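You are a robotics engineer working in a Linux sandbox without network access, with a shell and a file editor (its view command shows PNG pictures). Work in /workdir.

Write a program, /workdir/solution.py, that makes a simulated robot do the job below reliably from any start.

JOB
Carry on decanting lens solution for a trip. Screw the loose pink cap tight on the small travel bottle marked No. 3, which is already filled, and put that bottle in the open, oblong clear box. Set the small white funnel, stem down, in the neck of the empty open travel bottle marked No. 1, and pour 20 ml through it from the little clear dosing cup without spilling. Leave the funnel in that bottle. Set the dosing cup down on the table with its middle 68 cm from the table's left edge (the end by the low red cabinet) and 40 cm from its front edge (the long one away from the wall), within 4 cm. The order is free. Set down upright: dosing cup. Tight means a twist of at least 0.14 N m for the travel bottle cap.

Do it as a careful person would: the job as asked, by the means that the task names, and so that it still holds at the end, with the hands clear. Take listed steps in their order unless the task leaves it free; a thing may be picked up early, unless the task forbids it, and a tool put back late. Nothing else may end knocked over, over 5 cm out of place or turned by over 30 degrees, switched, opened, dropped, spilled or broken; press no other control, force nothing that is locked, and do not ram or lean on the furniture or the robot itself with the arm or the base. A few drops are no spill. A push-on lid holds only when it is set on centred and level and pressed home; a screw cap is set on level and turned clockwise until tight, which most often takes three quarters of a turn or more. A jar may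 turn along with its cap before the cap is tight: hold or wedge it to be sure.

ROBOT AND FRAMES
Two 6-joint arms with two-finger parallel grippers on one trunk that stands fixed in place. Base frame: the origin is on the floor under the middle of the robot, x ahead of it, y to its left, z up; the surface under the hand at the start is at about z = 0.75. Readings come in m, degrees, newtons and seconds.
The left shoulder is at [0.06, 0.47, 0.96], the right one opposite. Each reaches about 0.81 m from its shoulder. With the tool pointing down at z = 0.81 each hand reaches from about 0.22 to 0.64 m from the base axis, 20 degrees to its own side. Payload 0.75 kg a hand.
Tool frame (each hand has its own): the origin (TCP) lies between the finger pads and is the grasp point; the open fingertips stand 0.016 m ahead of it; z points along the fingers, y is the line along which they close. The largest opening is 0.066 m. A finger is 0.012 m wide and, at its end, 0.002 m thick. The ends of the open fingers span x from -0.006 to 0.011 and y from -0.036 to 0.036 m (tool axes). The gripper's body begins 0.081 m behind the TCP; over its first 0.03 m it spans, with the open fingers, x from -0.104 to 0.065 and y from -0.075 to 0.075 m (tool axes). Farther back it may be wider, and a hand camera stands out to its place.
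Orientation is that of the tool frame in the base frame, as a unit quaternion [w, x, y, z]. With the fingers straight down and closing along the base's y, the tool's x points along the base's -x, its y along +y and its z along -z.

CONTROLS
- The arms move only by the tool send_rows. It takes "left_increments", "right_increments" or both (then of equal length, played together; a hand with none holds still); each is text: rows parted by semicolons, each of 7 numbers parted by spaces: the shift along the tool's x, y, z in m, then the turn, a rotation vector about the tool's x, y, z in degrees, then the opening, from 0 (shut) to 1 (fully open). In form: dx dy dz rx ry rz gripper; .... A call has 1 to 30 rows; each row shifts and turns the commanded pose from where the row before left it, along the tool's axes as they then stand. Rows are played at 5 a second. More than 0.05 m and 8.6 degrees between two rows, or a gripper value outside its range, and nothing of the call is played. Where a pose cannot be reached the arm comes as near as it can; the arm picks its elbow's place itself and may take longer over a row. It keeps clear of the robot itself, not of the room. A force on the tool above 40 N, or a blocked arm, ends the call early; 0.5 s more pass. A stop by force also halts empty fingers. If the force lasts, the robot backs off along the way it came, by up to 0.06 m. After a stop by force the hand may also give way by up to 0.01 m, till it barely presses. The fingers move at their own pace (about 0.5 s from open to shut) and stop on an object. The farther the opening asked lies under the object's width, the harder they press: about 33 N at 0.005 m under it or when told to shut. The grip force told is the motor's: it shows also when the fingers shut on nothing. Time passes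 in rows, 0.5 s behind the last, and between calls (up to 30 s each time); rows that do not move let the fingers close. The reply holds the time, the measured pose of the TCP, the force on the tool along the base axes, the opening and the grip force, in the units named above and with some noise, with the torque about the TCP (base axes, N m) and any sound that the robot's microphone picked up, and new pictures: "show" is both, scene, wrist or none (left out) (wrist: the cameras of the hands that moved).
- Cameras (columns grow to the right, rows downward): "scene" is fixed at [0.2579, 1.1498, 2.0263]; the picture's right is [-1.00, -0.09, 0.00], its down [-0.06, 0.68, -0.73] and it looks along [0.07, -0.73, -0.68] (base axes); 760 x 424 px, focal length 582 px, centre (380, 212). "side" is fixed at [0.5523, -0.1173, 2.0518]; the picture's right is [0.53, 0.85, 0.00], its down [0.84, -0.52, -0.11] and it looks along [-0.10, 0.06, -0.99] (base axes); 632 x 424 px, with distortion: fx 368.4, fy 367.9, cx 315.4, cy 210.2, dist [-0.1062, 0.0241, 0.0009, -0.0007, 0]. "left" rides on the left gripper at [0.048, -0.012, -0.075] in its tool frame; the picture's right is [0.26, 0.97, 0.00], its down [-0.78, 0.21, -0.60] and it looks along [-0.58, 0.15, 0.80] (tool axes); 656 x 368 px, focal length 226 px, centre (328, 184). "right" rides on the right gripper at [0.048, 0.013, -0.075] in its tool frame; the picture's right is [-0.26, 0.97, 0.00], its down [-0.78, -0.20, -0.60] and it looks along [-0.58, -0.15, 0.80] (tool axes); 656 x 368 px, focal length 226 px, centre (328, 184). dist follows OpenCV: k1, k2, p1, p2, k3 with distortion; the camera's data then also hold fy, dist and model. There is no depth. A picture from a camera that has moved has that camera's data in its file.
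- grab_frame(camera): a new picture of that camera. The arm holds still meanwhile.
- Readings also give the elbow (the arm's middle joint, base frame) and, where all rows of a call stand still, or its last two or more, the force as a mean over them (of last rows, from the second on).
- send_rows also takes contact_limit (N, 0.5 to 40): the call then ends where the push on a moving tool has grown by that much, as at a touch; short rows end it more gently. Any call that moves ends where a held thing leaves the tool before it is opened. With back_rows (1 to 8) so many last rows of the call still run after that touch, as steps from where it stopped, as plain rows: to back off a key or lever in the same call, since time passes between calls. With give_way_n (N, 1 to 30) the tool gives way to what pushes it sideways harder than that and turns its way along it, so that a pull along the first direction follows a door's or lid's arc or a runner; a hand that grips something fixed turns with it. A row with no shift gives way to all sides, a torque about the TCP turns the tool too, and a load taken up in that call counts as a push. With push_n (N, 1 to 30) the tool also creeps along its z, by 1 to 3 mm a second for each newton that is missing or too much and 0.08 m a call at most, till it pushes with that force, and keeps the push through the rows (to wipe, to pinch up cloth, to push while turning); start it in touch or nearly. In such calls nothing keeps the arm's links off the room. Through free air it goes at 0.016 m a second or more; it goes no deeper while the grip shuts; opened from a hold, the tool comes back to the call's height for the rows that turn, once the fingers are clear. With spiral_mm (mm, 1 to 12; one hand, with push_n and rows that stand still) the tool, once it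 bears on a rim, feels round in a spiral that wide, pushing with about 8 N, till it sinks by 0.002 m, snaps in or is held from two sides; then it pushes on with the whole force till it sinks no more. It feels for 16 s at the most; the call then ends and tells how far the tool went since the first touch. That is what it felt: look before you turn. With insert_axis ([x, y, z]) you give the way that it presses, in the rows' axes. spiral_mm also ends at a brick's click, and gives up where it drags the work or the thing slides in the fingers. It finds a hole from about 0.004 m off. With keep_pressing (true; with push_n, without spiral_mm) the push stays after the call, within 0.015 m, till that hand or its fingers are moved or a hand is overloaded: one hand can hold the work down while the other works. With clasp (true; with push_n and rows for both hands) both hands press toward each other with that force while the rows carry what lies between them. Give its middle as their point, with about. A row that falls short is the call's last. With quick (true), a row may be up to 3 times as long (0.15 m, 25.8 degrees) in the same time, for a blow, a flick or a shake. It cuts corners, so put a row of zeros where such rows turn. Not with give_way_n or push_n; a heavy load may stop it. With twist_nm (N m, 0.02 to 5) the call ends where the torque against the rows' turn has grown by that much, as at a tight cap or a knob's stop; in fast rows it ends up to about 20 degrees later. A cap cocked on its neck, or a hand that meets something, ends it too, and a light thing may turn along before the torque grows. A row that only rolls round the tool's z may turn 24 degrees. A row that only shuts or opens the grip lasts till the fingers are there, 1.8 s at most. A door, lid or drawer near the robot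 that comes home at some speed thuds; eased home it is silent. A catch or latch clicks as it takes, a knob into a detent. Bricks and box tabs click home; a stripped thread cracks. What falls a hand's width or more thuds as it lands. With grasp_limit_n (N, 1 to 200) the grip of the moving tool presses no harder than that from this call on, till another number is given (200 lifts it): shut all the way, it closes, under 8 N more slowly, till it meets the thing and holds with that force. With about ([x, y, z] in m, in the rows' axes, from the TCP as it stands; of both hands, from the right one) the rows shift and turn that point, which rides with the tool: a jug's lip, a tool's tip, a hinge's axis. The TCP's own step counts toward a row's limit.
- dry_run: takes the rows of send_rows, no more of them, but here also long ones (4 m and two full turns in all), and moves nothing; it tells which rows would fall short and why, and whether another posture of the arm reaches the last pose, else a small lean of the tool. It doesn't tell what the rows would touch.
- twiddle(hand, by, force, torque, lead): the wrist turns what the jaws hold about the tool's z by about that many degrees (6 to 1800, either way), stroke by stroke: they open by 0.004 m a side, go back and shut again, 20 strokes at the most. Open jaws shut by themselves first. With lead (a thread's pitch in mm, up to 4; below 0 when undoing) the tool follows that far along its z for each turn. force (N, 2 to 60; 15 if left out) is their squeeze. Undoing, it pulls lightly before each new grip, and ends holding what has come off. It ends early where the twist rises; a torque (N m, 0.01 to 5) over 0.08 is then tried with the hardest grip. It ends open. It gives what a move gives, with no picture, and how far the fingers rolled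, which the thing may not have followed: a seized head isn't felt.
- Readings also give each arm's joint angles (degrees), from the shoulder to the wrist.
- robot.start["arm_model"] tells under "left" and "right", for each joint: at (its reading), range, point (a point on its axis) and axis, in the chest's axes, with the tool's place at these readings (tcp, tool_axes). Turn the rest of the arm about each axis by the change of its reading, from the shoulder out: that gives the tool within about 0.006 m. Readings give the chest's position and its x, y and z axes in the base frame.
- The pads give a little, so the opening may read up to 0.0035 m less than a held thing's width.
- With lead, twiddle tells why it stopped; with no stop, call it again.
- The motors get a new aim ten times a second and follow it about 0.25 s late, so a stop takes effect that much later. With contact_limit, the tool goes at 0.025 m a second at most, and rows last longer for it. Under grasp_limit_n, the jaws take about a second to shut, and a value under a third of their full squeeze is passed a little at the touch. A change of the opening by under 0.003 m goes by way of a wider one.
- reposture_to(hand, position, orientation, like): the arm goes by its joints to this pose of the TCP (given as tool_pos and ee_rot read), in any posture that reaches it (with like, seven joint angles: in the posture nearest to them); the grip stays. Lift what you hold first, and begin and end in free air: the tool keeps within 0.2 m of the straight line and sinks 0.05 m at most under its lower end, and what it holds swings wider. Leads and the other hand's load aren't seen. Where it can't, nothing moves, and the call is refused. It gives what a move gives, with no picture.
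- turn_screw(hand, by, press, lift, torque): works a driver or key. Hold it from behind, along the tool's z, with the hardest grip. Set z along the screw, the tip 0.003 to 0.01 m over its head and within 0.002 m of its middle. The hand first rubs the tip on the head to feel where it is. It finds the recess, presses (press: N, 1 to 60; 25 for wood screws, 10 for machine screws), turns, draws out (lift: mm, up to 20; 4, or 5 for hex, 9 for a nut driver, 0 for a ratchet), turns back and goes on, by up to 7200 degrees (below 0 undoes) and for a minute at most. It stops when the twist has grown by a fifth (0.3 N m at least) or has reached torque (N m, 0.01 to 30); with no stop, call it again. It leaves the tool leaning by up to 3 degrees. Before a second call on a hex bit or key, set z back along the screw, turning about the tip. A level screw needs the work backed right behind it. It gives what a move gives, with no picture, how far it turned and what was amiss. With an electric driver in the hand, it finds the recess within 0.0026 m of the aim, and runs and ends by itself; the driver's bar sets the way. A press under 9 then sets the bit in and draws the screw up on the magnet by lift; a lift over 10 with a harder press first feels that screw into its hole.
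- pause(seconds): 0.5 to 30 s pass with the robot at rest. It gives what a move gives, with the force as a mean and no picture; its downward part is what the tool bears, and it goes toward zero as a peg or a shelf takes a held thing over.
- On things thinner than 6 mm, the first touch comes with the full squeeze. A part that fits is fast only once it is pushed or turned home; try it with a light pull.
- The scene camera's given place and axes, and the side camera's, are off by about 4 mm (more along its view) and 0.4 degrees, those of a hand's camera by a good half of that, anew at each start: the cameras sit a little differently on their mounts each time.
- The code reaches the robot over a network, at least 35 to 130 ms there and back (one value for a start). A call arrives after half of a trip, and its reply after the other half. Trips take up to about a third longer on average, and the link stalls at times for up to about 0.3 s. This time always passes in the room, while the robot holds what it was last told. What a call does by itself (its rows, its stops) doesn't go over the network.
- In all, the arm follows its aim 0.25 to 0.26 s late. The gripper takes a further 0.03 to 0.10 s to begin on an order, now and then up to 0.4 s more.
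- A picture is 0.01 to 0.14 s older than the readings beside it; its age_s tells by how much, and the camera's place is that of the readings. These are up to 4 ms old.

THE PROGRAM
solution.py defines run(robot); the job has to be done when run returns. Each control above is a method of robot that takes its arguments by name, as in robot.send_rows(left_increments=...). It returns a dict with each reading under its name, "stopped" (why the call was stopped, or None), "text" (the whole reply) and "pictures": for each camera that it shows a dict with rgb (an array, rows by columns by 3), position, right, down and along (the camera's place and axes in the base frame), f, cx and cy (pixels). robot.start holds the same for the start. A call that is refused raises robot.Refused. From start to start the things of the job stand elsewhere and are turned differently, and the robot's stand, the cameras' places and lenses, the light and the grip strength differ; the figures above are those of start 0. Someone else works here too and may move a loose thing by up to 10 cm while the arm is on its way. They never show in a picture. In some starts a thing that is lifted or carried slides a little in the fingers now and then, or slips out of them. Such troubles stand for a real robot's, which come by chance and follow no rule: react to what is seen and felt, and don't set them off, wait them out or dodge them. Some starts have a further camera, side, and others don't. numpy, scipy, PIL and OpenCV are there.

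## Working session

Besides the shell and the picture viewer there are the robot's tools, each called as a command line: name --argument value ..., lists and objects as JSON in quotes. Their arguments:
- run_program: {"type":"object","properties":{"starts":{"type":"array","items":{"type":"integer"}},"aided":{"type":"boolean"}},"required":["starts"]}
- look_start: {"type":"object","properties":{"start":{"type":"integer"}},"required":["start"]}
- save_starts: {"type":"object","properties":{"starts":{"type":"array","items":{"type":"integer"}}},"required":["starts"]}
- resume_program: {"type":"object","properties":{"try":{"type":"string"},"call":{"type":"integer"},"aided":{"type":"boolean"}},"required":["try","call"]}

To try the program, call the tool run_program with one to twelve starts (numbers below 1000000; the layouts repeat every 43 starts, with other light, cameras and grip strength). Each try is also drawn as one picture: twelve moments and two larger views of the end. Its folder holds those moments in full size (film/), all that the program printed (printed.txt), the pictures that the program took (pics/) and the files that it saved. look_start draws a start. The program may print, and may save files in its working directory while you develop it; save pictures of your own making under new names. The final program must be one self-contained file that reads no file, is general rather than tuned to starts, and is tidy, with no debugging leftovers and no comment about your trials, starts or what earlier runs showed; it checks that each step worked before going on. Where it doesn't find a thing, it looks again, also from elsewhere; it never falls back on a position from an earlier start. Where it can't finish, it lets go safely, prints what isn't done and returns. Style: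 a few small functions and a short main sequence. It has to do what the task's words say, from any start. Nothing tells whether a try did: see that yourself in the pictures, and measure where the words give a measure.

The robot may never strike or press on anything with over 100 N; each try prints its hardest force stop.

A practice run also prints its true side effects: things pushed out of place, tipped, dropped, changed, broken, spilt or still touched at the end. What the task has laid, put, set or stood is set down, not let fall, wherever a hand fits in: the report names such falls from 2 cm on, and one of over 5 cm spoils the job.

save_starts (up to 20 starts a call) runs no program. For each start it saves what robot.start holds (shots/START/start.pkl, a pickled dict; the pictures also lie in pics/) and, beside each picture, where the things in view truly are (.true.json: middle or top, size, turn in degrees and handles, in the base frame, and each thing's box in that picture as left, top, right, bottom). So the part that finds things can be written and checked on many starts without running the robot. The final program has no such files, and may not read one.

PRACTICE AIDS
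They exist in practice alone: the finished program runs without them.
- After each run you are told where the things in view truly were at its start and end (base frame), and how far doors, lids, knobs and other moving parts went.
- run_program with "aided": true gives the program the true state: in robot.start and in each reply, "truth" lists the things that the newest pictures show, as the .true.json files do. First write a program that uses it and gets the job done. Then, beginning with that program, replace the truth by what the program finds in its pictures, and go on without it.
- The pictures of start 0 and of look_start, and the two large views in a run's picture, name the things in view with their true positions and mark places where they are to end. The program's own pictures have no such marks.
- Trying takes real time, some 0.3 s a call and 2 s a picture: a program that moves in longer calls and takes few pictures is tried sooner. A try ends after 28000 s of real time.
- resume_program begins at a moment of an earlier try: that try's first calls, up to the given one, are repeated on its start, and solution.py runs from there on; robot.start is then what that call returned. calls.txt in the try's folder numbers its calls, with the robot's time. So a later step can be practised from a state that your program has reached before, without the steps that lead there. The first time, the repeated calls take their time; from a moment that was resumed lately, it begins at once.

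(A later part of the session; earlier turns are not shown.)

```bash
cd /workdir; cat > summ.py <<'E'
import json,glob,pickle,os,sys
import numpy as np
for s in sorted(int(d) for d in os.listdir('shots')):
    t=json.load(open(f'shots/{s}/pics/000_scene.true.json'))['things']
    st=pickle.load(open(f'shots/{s}/start.pkl','rb'))
    print(s, list(st['pictures']), 'L',st['left_tool_pos'],'R',st['right_tool_pos'], 'scene', st['pictures']['scene']['position'], st['pictures']['scene']['f'], st['chest position'])
    for th in t:
        print('    ',th['name'],th.get('centre',th.get('top')),th['size'],th['yaw'],th.get('tilt'), 'box' in th)
E
python3 summ.py
```

```text
0 ['scene', 'right', 'left', 'side'] L [0.3222, 0.7233, 1.0623] R [0.3295, -0.1288, 1.0354] scene [0.2579 1.1498 2.0263] 582.5 [-0.0, -0.0, 0.96]
     travel bottle [0.542, 0.259, 0.79] [0.034, 0.034, 0.08] 51.0 0 True
     travel box [0.586, -0.027, 0.78] [0.162, 0.09, 0.061] 80.0 0 True
     small funnel [0.454, 0.057, 0.778] [0.051, 0.051, 0.056] 42.0 0 True
     travel bottle [0.365, -0.044, 0.79] [0.034, 0.034, 0.08] 59.0 0 True
     dosing cup [0.443, -0.332, 0.771] [0.041, 0.041, 0.042] -110.0 0 True
     table [0.615, -0.02, 0.75] [0.86, 0.38] -90.0 None False
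     travel bottle cap [0.33, 0.19, 0.761] [0.026, 0.026, 0.022] -90.0 0 True
1 ['scene', 'right', 'left', 'side'] L [0.3514, 0.0459, 1.0329] R [0.3199, -0.2696, 1.0788] scene [ 0.6911 -0.9343  1.4154] 444.1 [0.0003, 0.0, 0.9601]
     travel bottle [0.445, 0.052, 0.79] [0.034, 0.034, 0.08] -134.0 0 True
     travel box [0.615, -0.142, 0.78] [0.162, 0.09, 0.061] 159.0 0 True
     small funnel [0.344, -0.072, 0.778] [0.051, 0.051, 0.056] -177.0 0 True
     travel bottle [0.337, -0.148, 0.79] [0.034, 0.034, 0.08] -179.0 0 True
     dosing cup [0.409, -0.328, 0.771] [0.041, 0.041, 0.042] 160.0 0 True
     table [0.565, -0.07, 0.75] [0.86, 0.38] -90.0 None False
     travel bottle cap [0.28, 0.14, 0.761] [0.026, 0.026, 0.022] -90.0 0 True
2 ['scene', 'right', 'left', 'side'] L [0.3185, 0.1548, 1.0364] R [0.2626, -0.1232, 1.1022] scene [0.7183 0.6094 1.7042] 462.9 [0.0, -0.0001, 0.9601]
     travel bottle [0.449, 0.245, 0.79] [0.034, 0.034, 0.08] -10.0 0 True
     travel box [0.594, 0.001, 0.78] [0.162, 0.09, 0.061] -56.0 0 True
     small funnel [0.381, 0.113, 0.778] [0.051, 0.051, 0.056] -109.0 0 True
     travel bottle [0.404, -0.084, 0.79] [0.034, 0.034, 0.08] -156.0 0 True
     dosing cup [0.467, -0.336, 0.771] [0.041, 0.041, 0.042] 48.0 0 True
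     table [0.615, -0.02, 0.75] [0.86, 0.38] -90.0 None False
     travel bottle cap [0.33, 0.19, 0.761] [0.026, 0.026, 0.022] -90.0 0 True
3 ['scene', 'right', 'left', 'side'] L [0.348, 0.0682, 1.0347] R [0.2603, -0.1274, 1.0878] scene [0.6699 0.5151 1.7442] 464.8 [-0.0001, -0.0001, 0.96]
     travel bottle [0.452, 0.051, 0.79] [0.034, 0.034, 0.08] -172.0 0 True
     travel box [0.649, -0.05, 0.78] [0.162, 0.09, 0.061] 101.0 0 True
     small funnel [0.248, 0.026, 0.778] [0.051, 0.051, 0.056] -94.0 0 True
     travel bottle [0.36, 0.011, 0.79] [0.034, 0.034, 0.08] -171.0 0 True
     dosing cup [0.388, -0.406, 0.771] [0.041, 0.041, 0.042] -37.0 0 True
     table [0.565, -0.07, 0.75] [0.86, 0.38] -90.0 None False
     travel bottle cap [0.28, 0.14, 0.761] [0.026, 0.026, 0.022] -90.0 0 True
4 ['scene', 'right', 'left', 'side'] L [0.3384, 0.1051, 1.0348] R [0.2731, -0.0978, 1.0623] scene [0.7601 0.6705 1.6086] 483.1 [-0.0001, -0.0, 0.96]
     travel bottle [0.421, 0.036, 0.79] [0.034, 0.034, 0.08] -6.0 0 True
     travel box [0.611, 0.094, 0.78] [0.162, 0.09, 0.061] -60.0 0 True
     small funnel [0.342, 0.0, 0.778] [0.051, 0.051, 0.056] -30.0 0 True
     travel bottle [0.289, 0.073, 0.79] [0.034, 0.034, 0.08] 78.0 0 True
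     dosing cup [0.381, -0.372, 0.771] [0.041, 0.041, 0.042] -173.0 0 True
     table [0.565, -0.02, 0.75] [0.86, 0.38] -90.0 None False
     travel bottle cap [0.28, 0.19, 0.761] [0.026, 0.026, 0.022] -90.0 0 True
5 ['scene', 'right', 'left', 'side'] L [0.3502, 0.0543, 1.0339] R [0.3618, -0.2708, 1.093] scene [ 0.772  -0.5424  1.7685] 348.7 [-0.0, 0.0001, 0.96]
     travel bottle [0.365, 0.043, 0.79] [0.034, 0.034, 0.08] -173.0 0 True
     travel box [0.594, 0.005, 0.78] [0.162, 0.09, 0.061] 81.0 0 True
     small funnel [0.285, 0.02, 0.778] [0.051, 0.051, 0.056] -159.0 0 True
     travel bottle [0.302, -0.207, 0.79] [0.034, 0.034, 0.08] 29.0 0 True
     dosing cup [0.395, -0.254, 0.771] [0.041, 0.041, 0.042] -73.0 0 True
     table [0.565, -0.07, 0.75] [0.86, 0.38] -90.0 None False
     travel bottle cap [0.28, 0.14, 0.761] [0.026, 0.026, 0.022] -90.0 0 True
6 ['scene', 'right', 'left', 'side'] L [0.3364, 0.1118, 1.0351] R [0.2965, -0.1937, 1.1078] scene [ 0.4588 -0.6318  1.7824] 456.5 [0.0, -0.0001, 0.96]
     travel bottle [0.428, 0.036, 0.79] [0.034, 0.034, 0.08] -136.0 0 True
     travel box [0.537, 0.054, 0.78] [0.162, 0.09, 0.061] -78.0 0 True
     small funnel [0.288, 0.025, 0.778] [0.051, 0.051, 0.056] 84.0 0 True
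     travel bottle [0.477, -0.16, 0.79] [0.034, 0.034, 0.08] 128.0 0 True
     dosing cup [0.455, -0.365, 0.771] [0.041, 0.041, 0.042] -180.0 0 True
     table [0.615, -0.02, 0.75] [0.86, 0.38] -90.0 None False
     travel bottle cap [0.33, 0.19, 0.761] [0.026, 0.026, 0.022] -90.0 0 False
7 ['scene', 'right', 'left', 'side'] L [0.3138, 0.1657, 1.1065] R [0.2717, -0.1029, 1.0925] scene [0.6815 0.8429 1.5454] 538.5 [0.0, -0.0, 0.96]
     travel bottle [0.456, 0.103, 0.79] [0.034, 0.034, 0.08] 53.0 0 True
     travel box [0.602, 0.031, 0.78] [0.162, 0.09, 0.061] 131.0 0 True
     small funnel [0.283, 0.014, 0.778] [0.051, 0.051, 0.056] -122.0 0 True
     travel bottle [0.315, -0.07, 0.79] [0.034, 0.034, 0.08] -64.0 0 True
     dosing cup [0.503, -0.103, 0.771] [0.041, 0.041, 0.042] 74.0 0 True
     table [0.615, 0.03, 0.75] [0.86, 0.38] -90.0 None False
     travel bottle cap [0.33, 0.24, 0.761] [0.026, 0.026, 0.022] -90.0 0 True
8 ['scene', 'right', 'left', 'side'] L [0.3188, 0.1546, 1.0358] R [0.3299, -0.1285, 1.0345] scene [ 0.7988 -0.5553  1.7885] 338.0 [0.0, 0.0001, 0.96]
     travel bottle [0.492, 0.197, 0.79] [0.034, 0.034, 0.08] 48.0 0 True
     travel box [0.535, -0.078, 0.78] [0.162, 0.09, 0.061] -4.0 0 True
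     small funnel [0.247, 0.188, 0.778] [0.051, 0.051, 0.056] -153.0 0 True
     travel bottle [0.347, -0.026, 0.79] [0.034, 0.034, 0.08] 146.0 0 True
     dosing cup [0.478, -0.246, 0.771] [0.041, 0.041, 0.042] 8.0 0 True
     table [0.665, -0.02, 0.75] [0.86, 0.38] -90.0 None False
     travel bottle cap [0.38, 0.19, 0.761] [0.026, 0.026, 0.022] -90.0 0 True
9 ['scene', 'right', 'left', 'side'] L [0.3636, 0.2071, 1.0352] R [0.281, -0.0711, 1.0766] scene [ 0.3616 -0.6919  1.6722] 515.8 [0.0001, 0.0, 0.96]
     travel bottle [0.448, 0.211, 0.79] [0.034, 0.034, 0.08] -136.0 0 True
     travel box [0.584, 0.164, 0.78] [0.162, 0.09, 0.061] 88.0 0 True
     small funnel [0.32, -0.029, 0.778] [0.051, 0.051, 0.056] 170.0 0 True
     travel bottle [0.422, 0.059, 0.79] [0.034, 0.034, 0.08] 79.0 0 True
     dosing cup [0.436, -0.27, 0.771] [0.041, 0.041, 0.042] 71.0 0 True
     table [0.615, 0.03, 0.75] [0.86, 0.38] -90.0 None False
     travel bottle cap [0.33, 0.24, 0.761] [0.026, 0.026, 0.022] -90.0 0 True
10 ['scene', 'right', 'left', 'side'] L [0.3185, 0.1561, 1.0358] R [0.2757, -0.0908, 1.0898] scene [0.4281 0.7028 1.74  ] 434.1 [-0.0001, -0.0001, 0.9599]
     travel bottle [0.552, 0.151, 0.79] [0.034, 0.034, 0.08] 82.0 0 True
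     travel box [0.609, -0.003, 0.78] [0.162, 0.09, 0.061] -78.0 0 True
     small funnel [0.273, 0.156, 0.778] [0.051, 0.051, 0.056] 104.0 0 True
     travel bottle [0.375, -0.131, 0.79] [0.034, 0.034, 0.08] 30.0 0 False
     dosing cup [0.548, -0.295, 0.771] [0.041, 0.041, 0.042] -110.0 0 True
     table [0.615, 0.03, 0.75] [0.86, 0.38] -90.0 None False
     travel bottle cap [0.33, 0.24, 0.761] [0.026, 0.026, 0.022] -90.0 0 True
11 ['scene', 'right', 'left', 'side'] L [0.3419, 0.0926, 1.0348] R [0.4209, -0.2639, 1.0355] scene [0.8087 0.75   1.4657] 555.6 [0.0001, -0.0, 0.9601]
     travel bottle [0.491, 0.122, 0.79] [0.034, 0.034, 0.08] -68.0 0 True
     travel box [0.499, -0.018, 0.78] [0.162, 0.09, 0.061] 6.0 0 True
     small funnel [0.258, 0.12, 0.778] [0.051, 0.051, 0.056] 55.0 0 True
     travel bottle [0.444, -0.189, 0.79] [0.034, 0.034, 0.08] -116.0 0 True
     dosing cup [0.467, -0.252, 0.771] [0.041, 0.041, 0.042] -98.0 0 True
     table [0.615, -0.07, 0.75] [0.86, 0.38] -90.0 None False
     travel bottle cap [0.33, 0.14, 0.761] [0.026, 0.026, 0.022] -90.0 0 True
12 ['scene', 'right', 'left', 'side'] L [0.3209, 0.1507, 1.0647] R [0.3165, -0.1591, 1.0364] scene [0.7646 0.7233 1.557 ] 521.3 [0.0, 0.0, 0.96]
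     travel bottle [0.451, 0.183, 0.79] [0.034, 0.034, 0.08] -176.0 0 True
     travel box [0.555, -0.003, 0.78] [0.162, 0.09, 0.061] 45.0 0 True
     small funnel [0.239, 0.111, 0.778] [0.051, 0.051, 0.056] 13.0 0 True
     travel bottle [0.285, -0.069, 0.79] [0.034, 0.034, 0.08] -46.0 0 True
     dosing cup [0.497, -0.313, 0.771] [0.041, 0.041, 0.042] 36.0 0 True
     table [0.565, -0.02, 0.75] [0.86, 0.38] -90.0 None False
     travel bottle cap [0.28, 0.19, 0.761] [0.026, 0.026, 0.022] -90.0 0 True
13 ['scene', 'right', 'left', 'side'] L [0.281, 0.075, 1.0965] R [0.3614, -0.2108, 1.0365] scene [ 0.8068 -0.8157  1.6195] 381.1 [0.0, 0.0, 0.96]
     travel bottle [0.474, -0.025, 0.79] [0.034, 0.034, 0.08] -88.0 0 True
     travel box [0.692, -0.145, 0.78] [0.162, 0.09, 0.061] 114.0 0 True
     small funnel [0.255, 0.007, 0.778] [0.051, 0.051, 0.056] 81.0 0 True
     travel bottle [0.293, -0.104, 0.79] [0.034, 0.034, 0.08] 83.0 0 True
     dosing cup [0.471, -0.226, 0.771] [0.041, 0.041, 0.042] 77.0 0 True
     table [0.615, -0.12, 0.75] [0.86, 0.38] -90.0 None False
     travel bottle cap [0.33, 0.09, 0.761] [0.026, 0.026, 0.022] -90.0 0 True
14 ['scene', 'right', 'left', 'side'] L [0.3651, 0.2039, 1.0354] R [0.3309, -0.1267, 1.0345] scene [ 0.8626 -0.5266  1.7439] 352.6 [0.0001, 0.0002, 0.96]
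     travel bottle [0.48, 0.196, 0.79] [0.034, 0.034, 0.08] -27.0 0 True
     travel box [0.564, -0.031, 0.78] [0.162, 0.09, 0.061] 173.0 0 True
     small funnel [0.246, 0.143, 0.778] [0.051, 0.051, 0.056] -168.0 0 True
     travel bottle [0.332, 0.091, 0.79] [0.034, 0.034, 0.08] -86.0 0 True
     dosing cup [0.526, -0.225, 0.771] [0.041, 0.041, 0.042] -12.0 0 True
     table [0.665, 0.03, 0.75] [0.86, 0.38] -90.0 None False
     travel bottle cap [0.38, 0.24, 0.761] [0.026, 0.026, 0.022] -90.0 0 True
15 ['scene', 'right', 'left', 'side'] L [0.3594, 0.278, 1.0837] R [0.351, -0.048, 1.0335] scene [0.3775 0.6767 1.7603] 416.7 [-0.0002, -0.0001, 0.96]
     travel bottle [0.467, 0.322, 0.79] [0.034, 0.034, 0.08] 68.0 0 True
     travel box [0.63, 0.125, 0.78] [0.162, 0.09, 0.061] -77.0 0 True
     small funnel [0.269, 0.092, 0.778] [0.051, 0.051, 0.056] -95.0 0 True
     travel bottle [0.419, 0.129, 0.79] [0.034, 0.034, 0.08] 94.0 0 True
     dosing cup [0.419, -0.327, 0.771] [0.041, 0.041, 0.042] 127.0 0 True
     table [0.615, 0.03, 0.75] [0.86, 0.38] -90.0 None False
     travel bottle cap [0.33, 0.24, 0.761] [0.026, 0.026, 0.022] -90.0 0 True
16 ['scene', 'right', 'left', 'side'] L [0.277, 0.0868, 1.0726] R [0.2878, -0.2067, 1.1427] scene [0.5582 0.5834 1.7449] 538.2 [0.0002, 0.0001, 0.96]
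     travel bottle [0.48, 0.147, 0.79] [0.034, 0.034, 0.08] 92.0 0 True
     travel box [0.661, -0.143, 0.78] [0.162, 0.09, 0.061] 99.0 0 True
     small funnel [0.226, -0.092, 0.778] [0.051, 0.051, 0.056] 44.0 0 True
     travel bottle [0.453, -0.138, 0.79] [0.034, 0.034, 0.08] -43.0 0 True
     dosing cup [0.51, -0.268, 0.771] [0.041, 0.041, 0.042] 53.0 0 True
     table [0.615, -0.12, 0.75] [0.86, 0.38] -90.0 None False
     travel bottle cap [0.33, 0.09, 0.761] [0.026, 0.026, 0.022] -90.0 0 True
17 ['scene', 'right', 'left', 'side'] L [0.352, 0.2263, 1.0681] R [0.3446, -0.081, 1.0341] scene [0.2528 1.182  1.7168] 582.5 [-0.0001, -0.0001, 0.9599]
     travel bottle [0.492, 0.195, 0.79] [0.034, 0.034, 0.08] 52.0 0 True
     travel box [0.596, 0.114, 0.78] [0.162, 0.09, 0.061] -85.0 0 True
     small funnel [0.271, 0.168, 0.778] [0.051, 0.051, 0.056] 138.0 0 True
     travel bottle [0.438, 0.004, 0.79] [0.034, 0.034, 0.08] 44.0 0 True
     dosing cup [0.485, -0.305, 0.771] [0.041, 0.041, 0.042] 146.0 0 True
     table [0.615, 0.03, 0.75] [0.86, 0.38] -90.0 None False
     travel bottle cap [0.33, 0.24, 0.761] [0.026, 0.026, 0.022] -90.0 0 True
18 ['scene', 'right', 'left', 'side'] L [0.2718, 0.1019, 1.0691] R [0.3341, -0.1164, 1.0352] scene [0.7603 0.765  1.6423] 467.3 [-0.0001, 0.0001, 0.9601]
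     travel bottle [0.513, 0.157, 0.79] [0.034, 0.034, 0.08] 174.0 0 True
     travel box [0.592, 0.048, 0.78] [0.162, 0.09, 0.061] 165.0 0 True
     small funnel [0.258, 0.005, 0.778] [0.051, 0.051, 0.056] -138.0 0 True
     travel bottle [0.429, -0.1, 0.79] [0.034, 0.034, 0.08] -16.0 0 True
     dosing cup [0.512, -0.345, 0.771] [0.041, 0.041, 0.042] 72.0 0 True
     table [0.665, 0.03, 0.75] [0.86, 0.38] -90.0 None False
     travel bottle cap [0.38, 0.24, 0.761] [0.026, 0.026, 0.022] -90.0 0 True
19 ['scene', 'right', 'left', 'side'] L [0.2754, 0.0912, 1.0857] R [0.3068, -0.1769, 1.1144] scene [0.7663 0.6677 1.6283] 473.2 [0.0, -0.0001, 0.9598]
     travel bottle [0.469, 0.224, 0.79] [0.034, 0.034, 0.08] 157.0 0 True
     travel box [0.613, -0.114, 0.78] [0.162, 0.09, 0.061] -48.0 0 True
     small funnel [0.313, 0.105, 0.778] [0.051, 0.051, 0.056] 55.0 0 True
     travel bottle [0.47, -0.208, 0.79] [0.034, 0.034, 0.08] -41.0 0 True
     dosing cup [0.467, -0.418, 0.771] [0.041, 0.041, 0.042] 82.0 0 True
     table [0.665, -0.07, 0.75] [0.86, 0.38] -90.0 None False
     travel bottle cap [0.38, 0.14, 0.761] [0.026, 0.026, 0.022] -90.0 0 True
20 ['scene', 'right', 'left', 'side'] L [0.3269, 0.1373, 1.036] R [0.2711, -0.1024, 1.0599] scene [0.2436 0.8454 1.5366] 447.0 [-0.0002, -0.0001, 0.9601]
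     travel bottle [0.521, 0.151, 0.79] [0.034, 0.034, 0.08] 142.0 0 True
     travel box [0.65, 0.134, 0.78] [0.162, 0.09, 0.061] 21.0 0 True
     small funnel [0.332, 0.019, 0.778] [0.051, 0.051, 0.056] 146.0 0 True
     travel bottle [0.408, 0.06, 0.79] [0.034, 0.034, 0.08] 85.0 0 True
     dosing cup [0.555, -0.292, 0.771] [0.041, 0.041, 0.042] -105.0 0 True
     table [0.615, 0.03, 0.75] [0.86, 0.38] -90.0 None False
     travel bottle cap [0.33, 0.24, 0.761] [0.026, 0.026, 0.022] -90.0 0 True
21 ['scene', 'right', 'left', 'side'] L [0.2798, 0.0767, 1.0987] R [0.3169, -0.1579, 1.0912] scene [0.822  0.498  1.7491] 521.1 [-0.0, -0.0, 0.9599]
     travel bottle [0.513, 0.25, 0.79] [0.034, 0.034, 0.08] -105.0 0 True
     travel box [0.619, -0.052, 0.78] [0.162, 0.09, 0.061] 107.0 0 True
     small funnel [0.276, -0.041, 0.778] [0.051, 0.051, 0.056] 5.0 0 True
     travel bottle [0.356, -0.113, 0.79] [0.034, 0.034, 0.08] -94.0 0 True
     dosing cup [0.475, -0.338, 0.771] [0.041, 0.041, 0.042] 56.0 0 True
     table [0.615, -0.02, 0.75] [0.86, 0.38] -90.0 None False
     travel bottle cap [0.33, 0.19, 0.761] [0.026, 0.026, 0.022] -90.0 0 True
22 ['scene', 'right', 'left', 'side'] L [0.3306, 0.1266, 1.0347] R [0.2734, -0.097, 1.0668] scene [ 0.3532 -0.7691  1.6762] 554.6 [-0.0, -0.0002, 0.9601]
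     travel bottle [0.471, 0.133, 0.79] [0.034, 0.034, 0.08] 180.0 0 True
     travel box [0.489, -0.087, 0.78] [0.162, 0.09, 0.061] -36.0 0 True
     small funnel [0.297, 0.131, 0.778] [0.051, 0.051, 0.056] 130.0 0 True
     travel bottle [0.274, -0.021, 0.79] [0.034, 0.034, 0.08] -21.0 0 True
     dosing cup [0.561, -0.309, 0.771] [0.041, 0.041, 0.042] -93.0 0 True
     table [0.665, -0.02, 0.75] [0.86, 0.38] -90.0 None False
     travel bottle cap [0.38, 0.19, 0.761] [0.026, 0.026, 0.022] -90.0 0 True
23 ['scene', 'right', 'left', 'side'] L [0.2965, 0.1943, 1.0965] R [0.2679, -0.1115, 1.1015] scene [ 0.7575 -0.777   2.0267] 531.2 [0.0001, 0.0, 0.9602]
     travel bottle [0.42, 0.219, 0.79] [0.034, 0.034, 0.08] -83.0 0 True
     travel box [0.531, 0.145, 0.78] [0.162, 0.09, 0.061] -116.0 0 True
     small funnel [0.268, 0.025, 0.778] [0.051, 0.051, 0.056] -67.0 0 True
     travel bottle [0.448, -0.11, 0.79] [0.034, 0.034, 0.08] 89.0 0 True
     dosing cup [0.505, -0.125, 0.771] [0.041, 0.041, 0.042] 162.0 0 True
     table [0.615, 0.03, 0.75] [0.86, 0.38] -90.0 None False
     travel bottle cap [0.33, 0.24, 0.761] [0.026, 0.026, 0.022] -90.0 0 True
24 ['scene', 'right', 'left', 'side'] L [0.2941, 0.7488, 1.0454] R [0.2747, -0.0934, 1.0601] scene [ 0.1531 -1.0958  1.7453] 582.5 [0.0, 0.0001, 0.96]
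     travel bottle [0.559, 0.188, 0.79] [0.034, 0.034, 0.08] -79.0 0 True
     travel box [0.685, 0.115, 0.78] [0.162, 0.09, 0.061] -114.0 0 True
     small funnel [0.248, 0.092, 0.778] [0.051, 0.051, 0.056] 11.0 0 True
     travel bottle [0.33, -0.001, 0.79] [0.034, 0.034, 0.08] -121.0 0 True
     dosing cup [0.568, -0.11, 0.771] [0.041, 0.041, 0.042] -21.0 0 True
     table [0.665, 0.03, 0.75] [0.86, 0.38] -90.0 None False
25 ['scene', 'right', 'left', 'side'] L [0.3145, 0.1632, 1.0352] R [0.3349, -0.1148, 1.0355] scene [0.5495 0.6998 1.7359] 466.4 [0.0001, 0.0001, 0.9599]
     travel bottle [0.51, 0.189, 0.79] [0.034, 0.034, 0.08] -128.0 0 True
     travel box [0.511, -0.002, 0.78] [0.162, 0.09, 0.061] -120.0 0 True
     small funnel [0.259, 0.154, 0.778] [0.051, 0.051, 0.056] 100.0 0 True
     travel bottle [0.387, 0.003, 0.79] [0.034, 0.034, 0.08] 87.0 0 True
     dosing cup [0.462, -0.217, 0.771] [0.041, 0.041, 0.042] 5.0 0 True
     table [0.615, 0.03, 0.75] [0.86, 0.38] -90.0 None False
     travel bottle cap [0.33, 0.24, 0.761] [0.026, 0.026, 0.022] -90.0 0 True
26 ['scene', 'right', 'left', 'side'] L [0.2961, 0.1952, 1.1004] R [0.3425, -0.0907, 1.0345] scene [ 0.6604 -0.9065  1.4482] 426.4 [0.0001, -0.0, 0.9599]
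     travel bottle [0.436, 0.273, 0.79] [0.034, 0.034, 0.08] 1.0 0 True
     travel box [0.532, 0.138, 0.78] [0.162, 0.09, 0.061] 90.0 0 True
     small funnel [0.262, 0.102, 0.778] [0.051, 0.051, 0.056] -53.0 0 True
     travel bottle [0.47, -0.019, 0.79] [0.034, 0.034, 0.08] 66.0 0 True
     dosing cup [0.459, -0.119, 0.771] [0.041, 0.041, 0.042] 5.0 0 True
     table [0.615, -0.02, 0.75] [0.86, 0.38] -90.0 None False
     travel bottle cap [0.33, 0.19, 0.761] [0.026, 0.026, 0.022] -90.0 0 True
27 ['scene', 'right', 'left', 'side'] L [0.3498, 0.057, 1.0337] R [0.2783, -0.22, 1.1488] scene [ 0.7583 -0.7866  1.6524] 380.2 [-0.0, -0.0, 0.96]
     travel bottle [0.434, 0.141, 0.79] [0.034, 0.034, 0.08] -64.0 0 True
     travel box [0.562, -0.055, 0.78] [0.162, 0.09, 0.061] -120.0 0 True
     small funnel [0.284, -0.027, 0.778] [0.051, 0.051, 0.056] -176.0 0 True
     travel bottle [0.392, -0.205, 0.79] [0.034, 0.034, 0.08] 175.0 0 True
     dosing cup [0.468, -0.427, 0.771] [0.041, 0.041, 0.042] 164.0 0 True
     table [0.615, -0.07, 0.75] [0.86, 0.38] -90.0 None False
     travel bottle cap [0.33, 0.14, 0.761] [0.026, 0.026, 0.022] -90.0 0 True
28 ['scene', 'right', 'left', 'side'] L [0.2961, 0.7464, 1.0221] R [0.3477, -0.0671, 1.0342] scene [0.7187 0.8206 1.8441] 543.9 [-0.0, -0.0003, 0.9601]
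     travel bottle [0.637, 0.292, 0.79] [0.034, 0.034, 0.08] 159.0 0 True
     travel box [0.656, 0.081, 0.78] [0.162, 0.09, 0.061] 172.0 0 True
     small funnel [0.47, 0.132, 0.778] [0.051, 0.051, 0.056] -43.0 0 True
     travel bottle [0.394, -0.021, 0.79] [0.034, 0.034, 0.08] -43.0 0 True
     dosing cup [0.571, -0.263, 0.771] [0.041, 0.041, 0.042] -9.0 0 True
     table [0.665, 0.03, 0.75] [0.86, 0.38] -90.0 None False
     travel bottle cap [0.38, 0.24, 0.761] [0.026, 0.026, 0.022] -90.0 0 True
29 ['scene', 'right', 'left', 'side'] L [0.3059, 0.1796, 1.1239] R [0.2682, -0.1104, 1.0738] scene [ 0.8268 -0.7799  2.0452] 502.8 [0.0001, -0.0, 0.9599]
     travel bottle [0.434, 0.247, 0.79] [0.034, 0.034, 0.08] -23.0 0 True
     travel box [0.603, -0.081, 0.78] [0.162, 0.09, 0.061] 146.0 0 True
     small funnel [0.291, 0.123, 0.778] [0.051, 0.051, 0.056] 0.0 0 True
     travel bottle [0.39, 0.094, 0.79] [0.034, 0.034, 0.08] -140.0 0 True
     dosing cup [0.504, -0.314, 0.771] [0.041, 0.041, 0.042] -160.0 0 True
     table [0.615, -0.02, 0.75] [0.86, 0.38] -90.0 None False
     travel bottle cap [0.33, 0.19, 0.761] [0.026, 0.026, 0.022] -90.0 0 True
30 ['scene', 'right', 'left', 'side'] L [0.2849, 0.0548, 1.0559] R [0.287, -0.208, 1.1406] scene [0.7165 0.5062 1.7609] 512.2 [0.0001, 0.0002, 0.9601]
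     travel bottle [0.425, 0.014, 0.79] [0.034, 0.034, 0.08] -173.0 0 True
     travel box [0.614, -0.054, 0.78] [0.162, 0.09, 0.061] 142.0 0 True
     small funnel [0.242, 0.073, 0.778] [0.051, 0.051, 0.056] 38.0 0 True
     travel bottle [0.38, -0.146, 0.79] [0.034, 0.034, 0.08] 72.0 0 True
     dosing cup [0.401, -0.334, 0.771] [0.041, 0.041, 0.042] 17.0 0 True
     table [0.565, -0.07, 0.75] [0.86, 0.38] -90.0 None False
     travel bottle cap [0.28, 0.14, 0.761] [0.026, 0.026, 0.022] -90.0 0 True
31 ['scene', 'right', 'left', 'side'] L [0.3472, 0.0702, 1.0342] R [0.395, -0.332, 1.095] scene [ 0.5494 -0.9782  1.4962] 479.8 [-0.0, -0.0001, 0.9602]
     travel bottle [0.44, -0.07, 0.79] [0.034, 0.034, 0.08] 115.0 0 True
     travel box [0.674, -0.09, 0.78] [0.162, 0.09, 0.061] 43.0 0 True
     small funnel [0.352, -0.045, 0.778] [0.051, 0.051, 0.056] -143.0 0 True
     travel bottle [0.251, -0.104, 0.79] [0.034, 0.034, 0.08] 71.0 0 True
     dosing cup [0.482, -0.357, 0.771] [0.041, 0.041, 0.042] 78.0 0 True
     table [0.615, -0.12, 0.75] [0.86, 0.38] -90.0 None False
     travel bottle cap [0.33, 0.09, 0.761] [0.026, 0.026, 0.022] -90.0 0 True
32 ['scene', 'right', 'left', 'side'] L [0.3338, 0.1199, 1.0352] R [0.3219, -0.1475, 1.0358] scene [ 0.3044 -1.2035  1.712 ] 582.5 [0.0001, -0.0, 0.9601]
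     travel bottle [0.423, 0.186, 0.79] [0.034, 0.034, 0.08] 4.0 0 True
     travel box [0.552, 0.097, 0.78] [0.162, 0.09, 0.061] 32.0 0 True
     small funnel [0.221, 0.167, 0.778] [0.051, 0.051, 0.056] 176.0 0 True
     travel bottle [0.32, -0.075, 0.79] [0.034, 0.034, 0.08] 167.0 0 True
     dosing cup [0.465, -0.308, 0.771] [0.041, 0.041, 0.042] -94.0 0 True
     table [0.615, -0.02, 0.75] [0.86, 0.38] -90.0 None False
     travel bottle cap [0.33, 0.19, 0.761] [0.026, 0.026, 0.022] -90.0 0 True
```

```bash
cd /workdir; mkdir -p v; cat > sheet.py <<'E'
import sys,cv2,numpy as np
def sheet(files,out,cols=2,scale=1.0):
    ims=[cv2.imread(f) if isinstance(f,str) else f for f in files]
    ims=[cv2.resize(i,None,fx=scale,fy=scale,interpolation=cv2.INTER_CUBIC if scale>1 else cv2.INTER_AREA) for i in ims]
    h=max(i.shape[0] for i in ims); w=max(i.shape[1] for i in ims)
    rows=(len(ims)+cols-1)//cols
    S=np.zeros((rows*h,cols*w,3),np.uint8)
    for k,i in enumerate(ims):
        r,c=divmod(k,cols); S[r*h:r*h+i.shape[0],c*w:c*w+i.shape[1]]=i
        if isinstance(files[k],str): cv2.putText(S,files[k][-32:],(c*w+3,r*h+14),0,0.45,(0,255,255),1)
    cv2.imwrite(out,S)
if __name__=='__main__':
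    sheet(sys.argv[4:],sys.argv[1],int(sys.argv[2]),float(sys.argv[3]))
E
python3 sheet.py v/a.png 2 1 shots/{1,2,3,4,5,6}/pics/000_scene.png; python3 sheet.py v/b.png 2 1 shots/{1,2,3}/pics/000_{left,right}.png;  python3 sheet.py v/c.png 3 1 shots/{1,2,3,4,5,6}/pics/000_side.png
```

```text
(no output)
```

View /workdir/v/a.png

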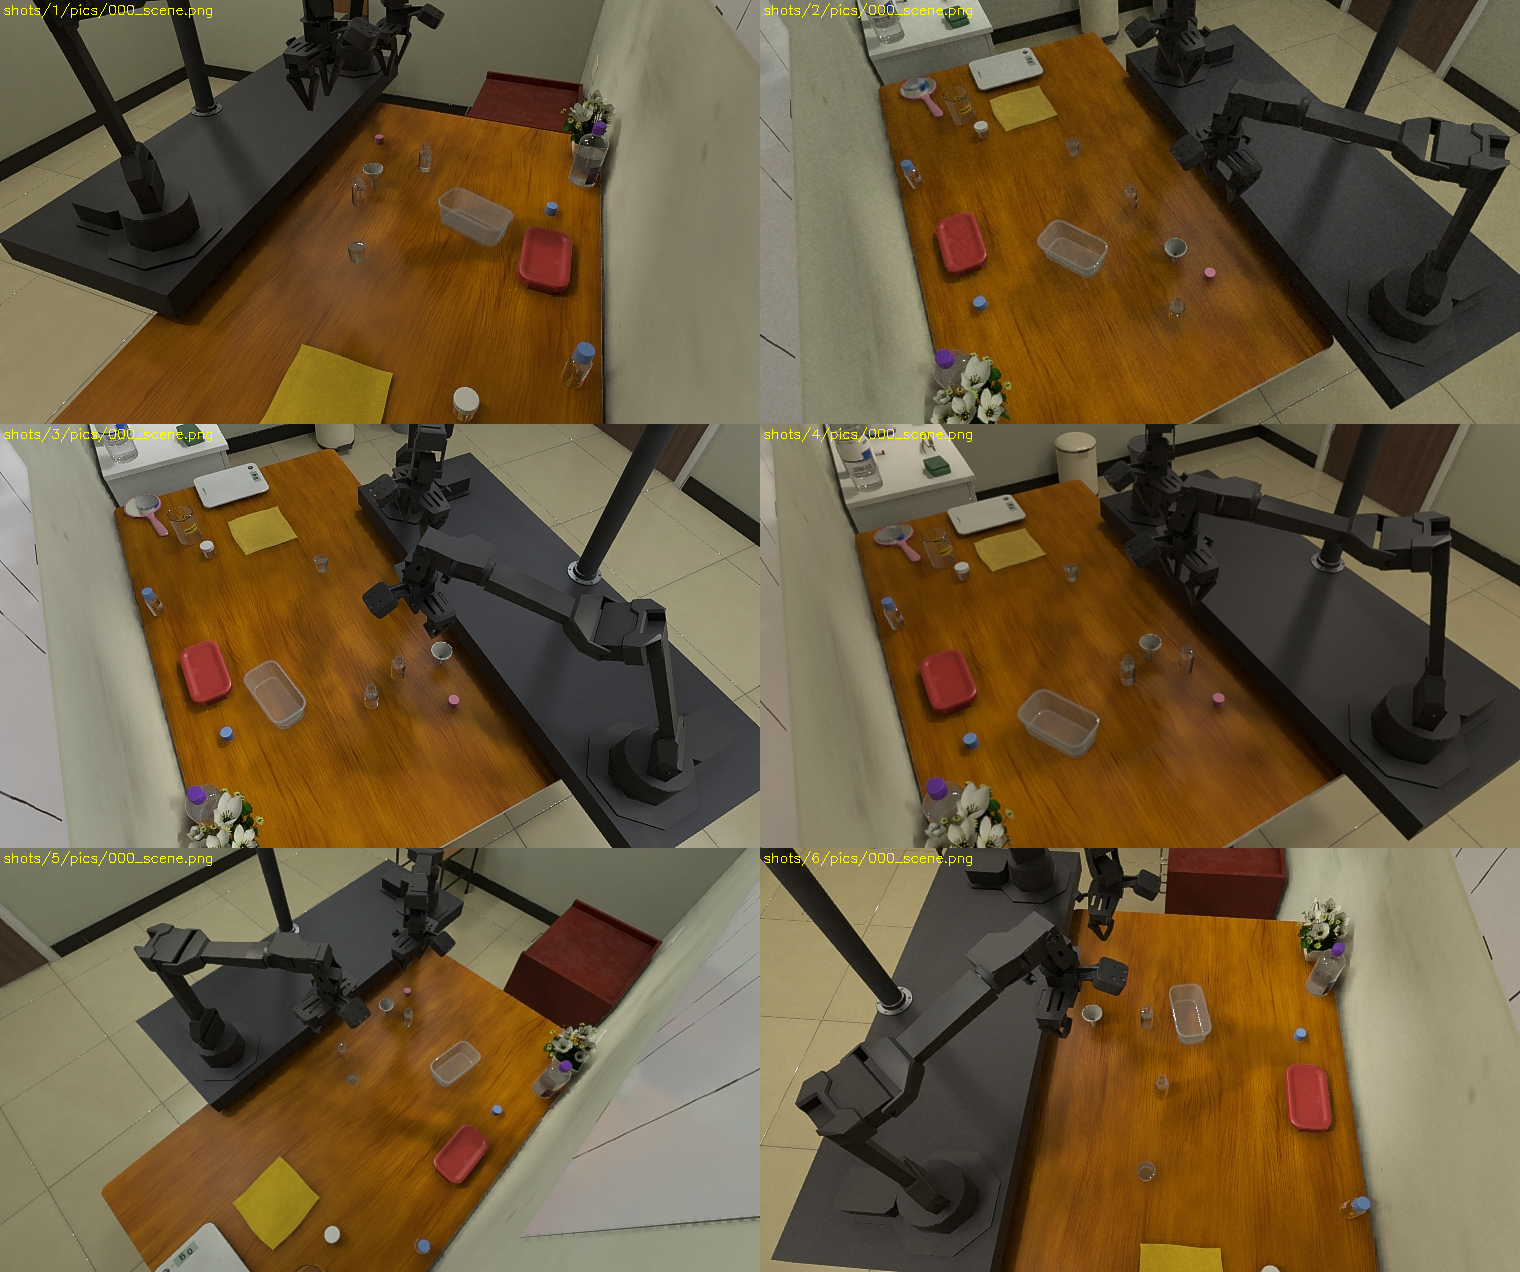

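View /workdir/v/b.png

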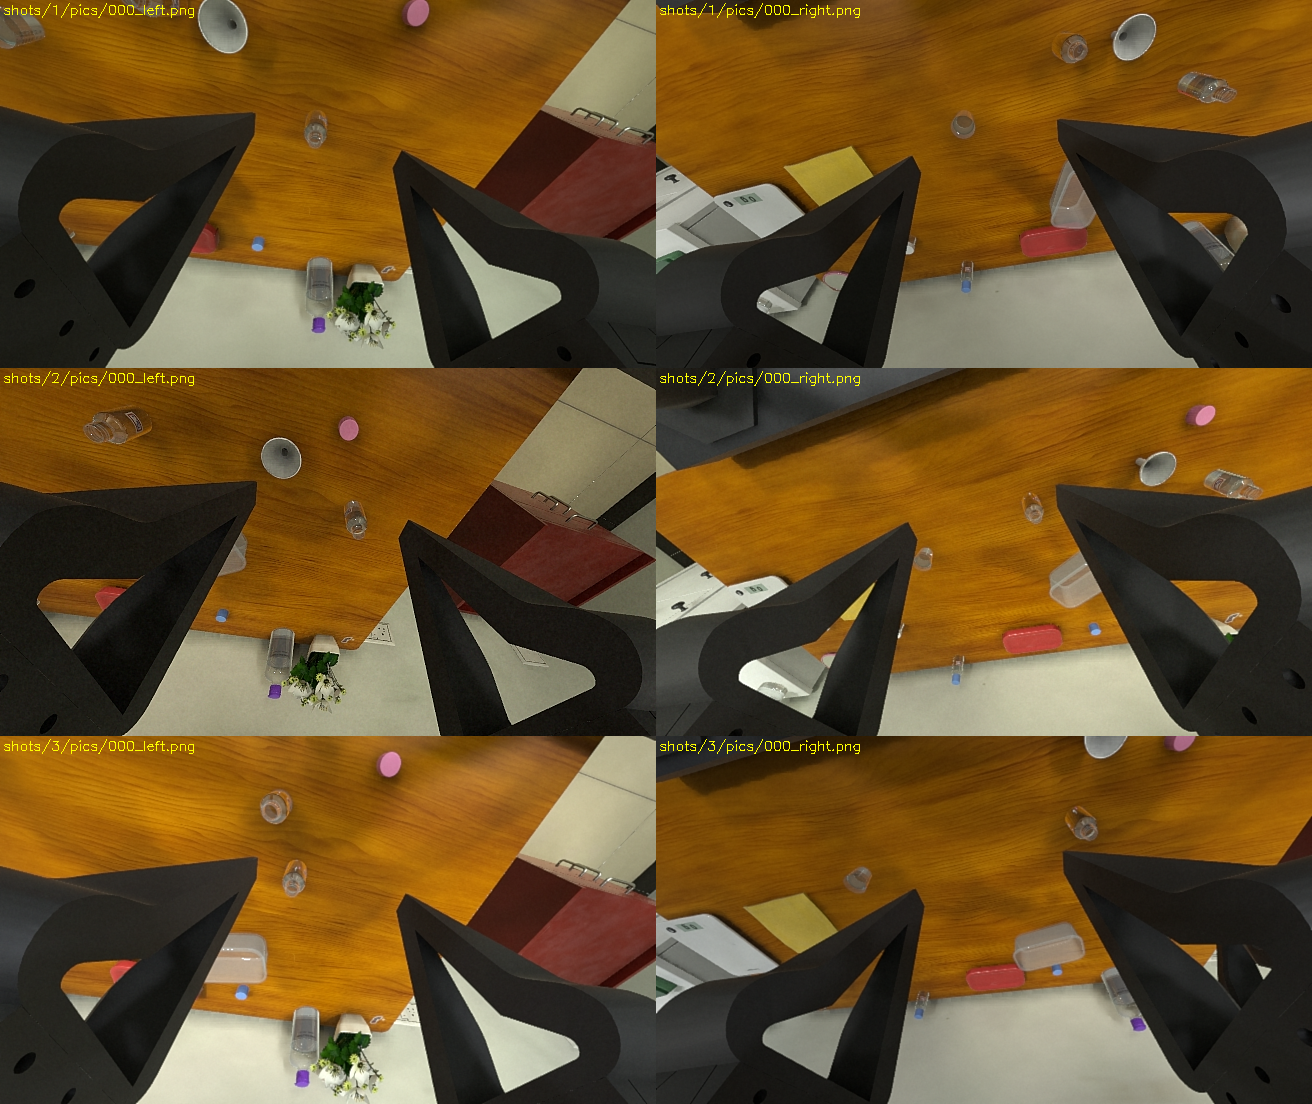

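View /workdir/v/c.png

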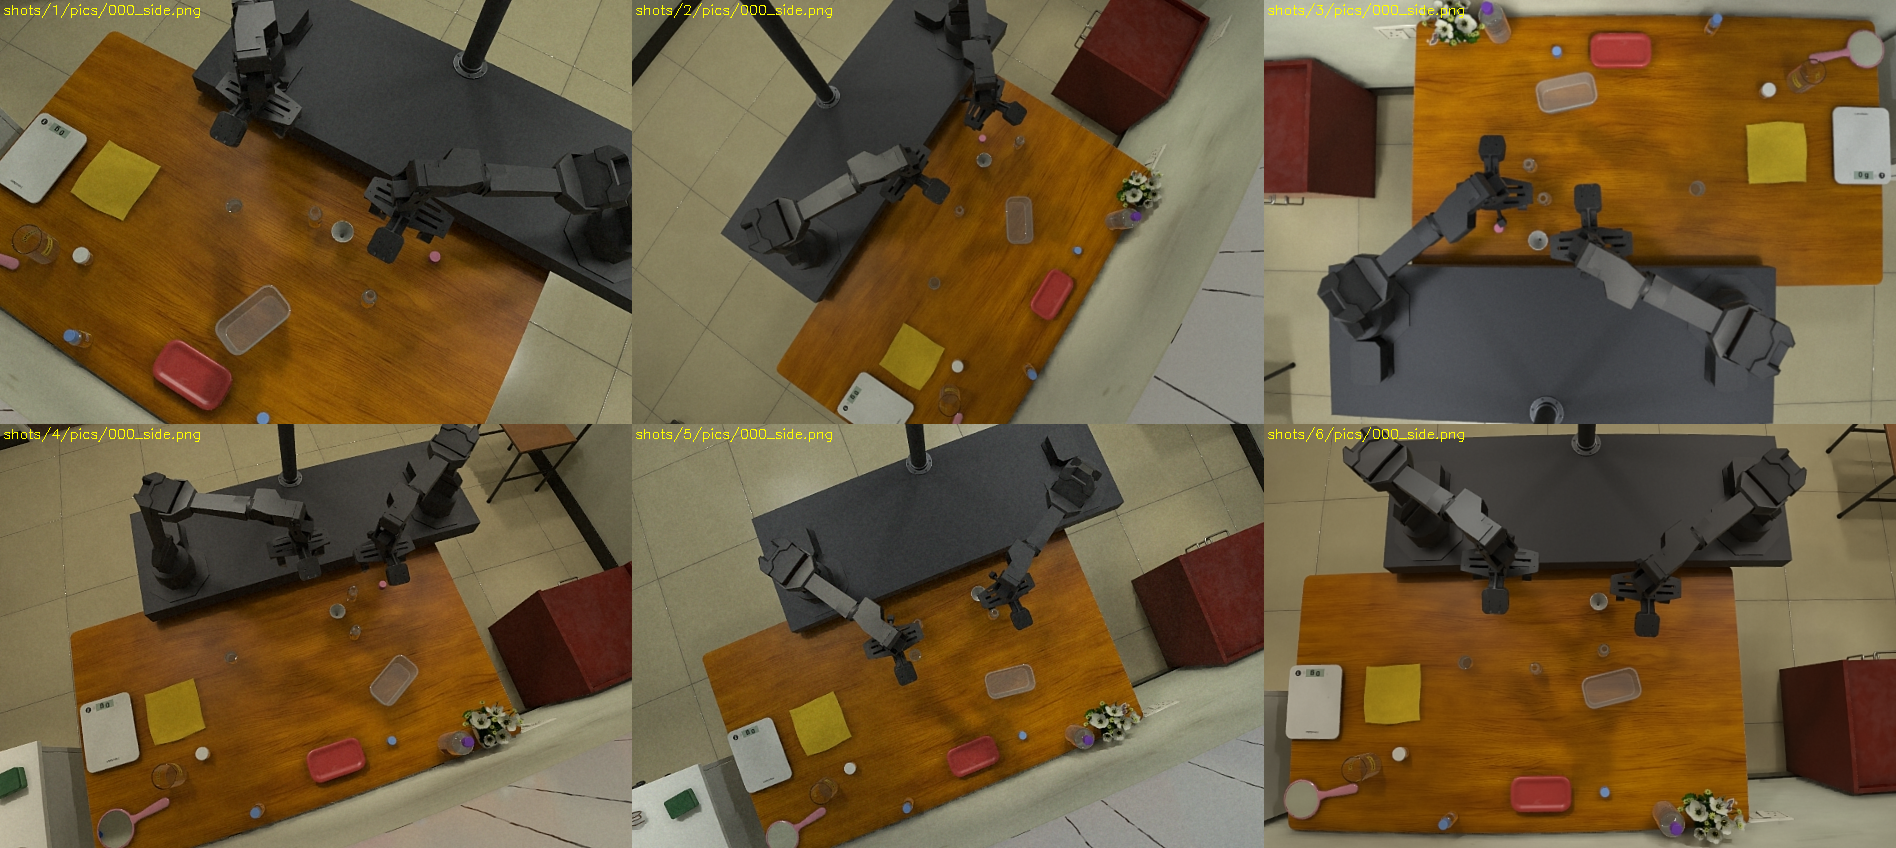

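```bash
cd /workdir; cat > crops.py <<'E'
import json,sys,cv2,numpy as np,os
from sheet import sheet
def crops(name,idx,cams,N=24,minsize=25):
    out=[]
    for s in sorted(int(d) for d in os.listdir('shots')):
        for c in cams:
            t=[x for x in json.load(open(f'shots/{s}/pics/000_{c}.true.json'))['things'] if x['name']==name]
            if len(t)<=idx or 'box' not in t[idx]: continue
            l,tp,r,b=t[idx]['box']
            sz=max(r-l,b-tp)
            if sz<minsize: continue
            im=cv2.imread(f'shots/{s}/pics/000_{c}.png')
            h=int(sz*0.65)
            p=cv2.getRectSubPix(im,(2*h,2*h),((l+r)/2,(tp+b)/2))
            p=cv2.resize(p,(240,240),interpolation=cv2.INTER_CUBIC)
            cv2.putText(p,f'{s}{c}',(2,12),0,0.45,(0,255,255),1)
            out.append((sz,p))
    out.sort(key=lambda x:-x[0])
    return [p for _,p in out[:N]]
sheet(crops('travel bottle',0,['left','right'],12)+crops('travel bottle',1,['left','right'],12),'v/a.png',6)
sheet(crops('small funnel',0,['left','right'],6)+crops('small funnel',0,['scene'],6,15)+crops('dosing cup',0,['left','right'],6,15)+crops('dosing cup',0,['scene'],6,15),'v/b.png',6)
E
python3 crops.py
```

```text
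(no output)
```

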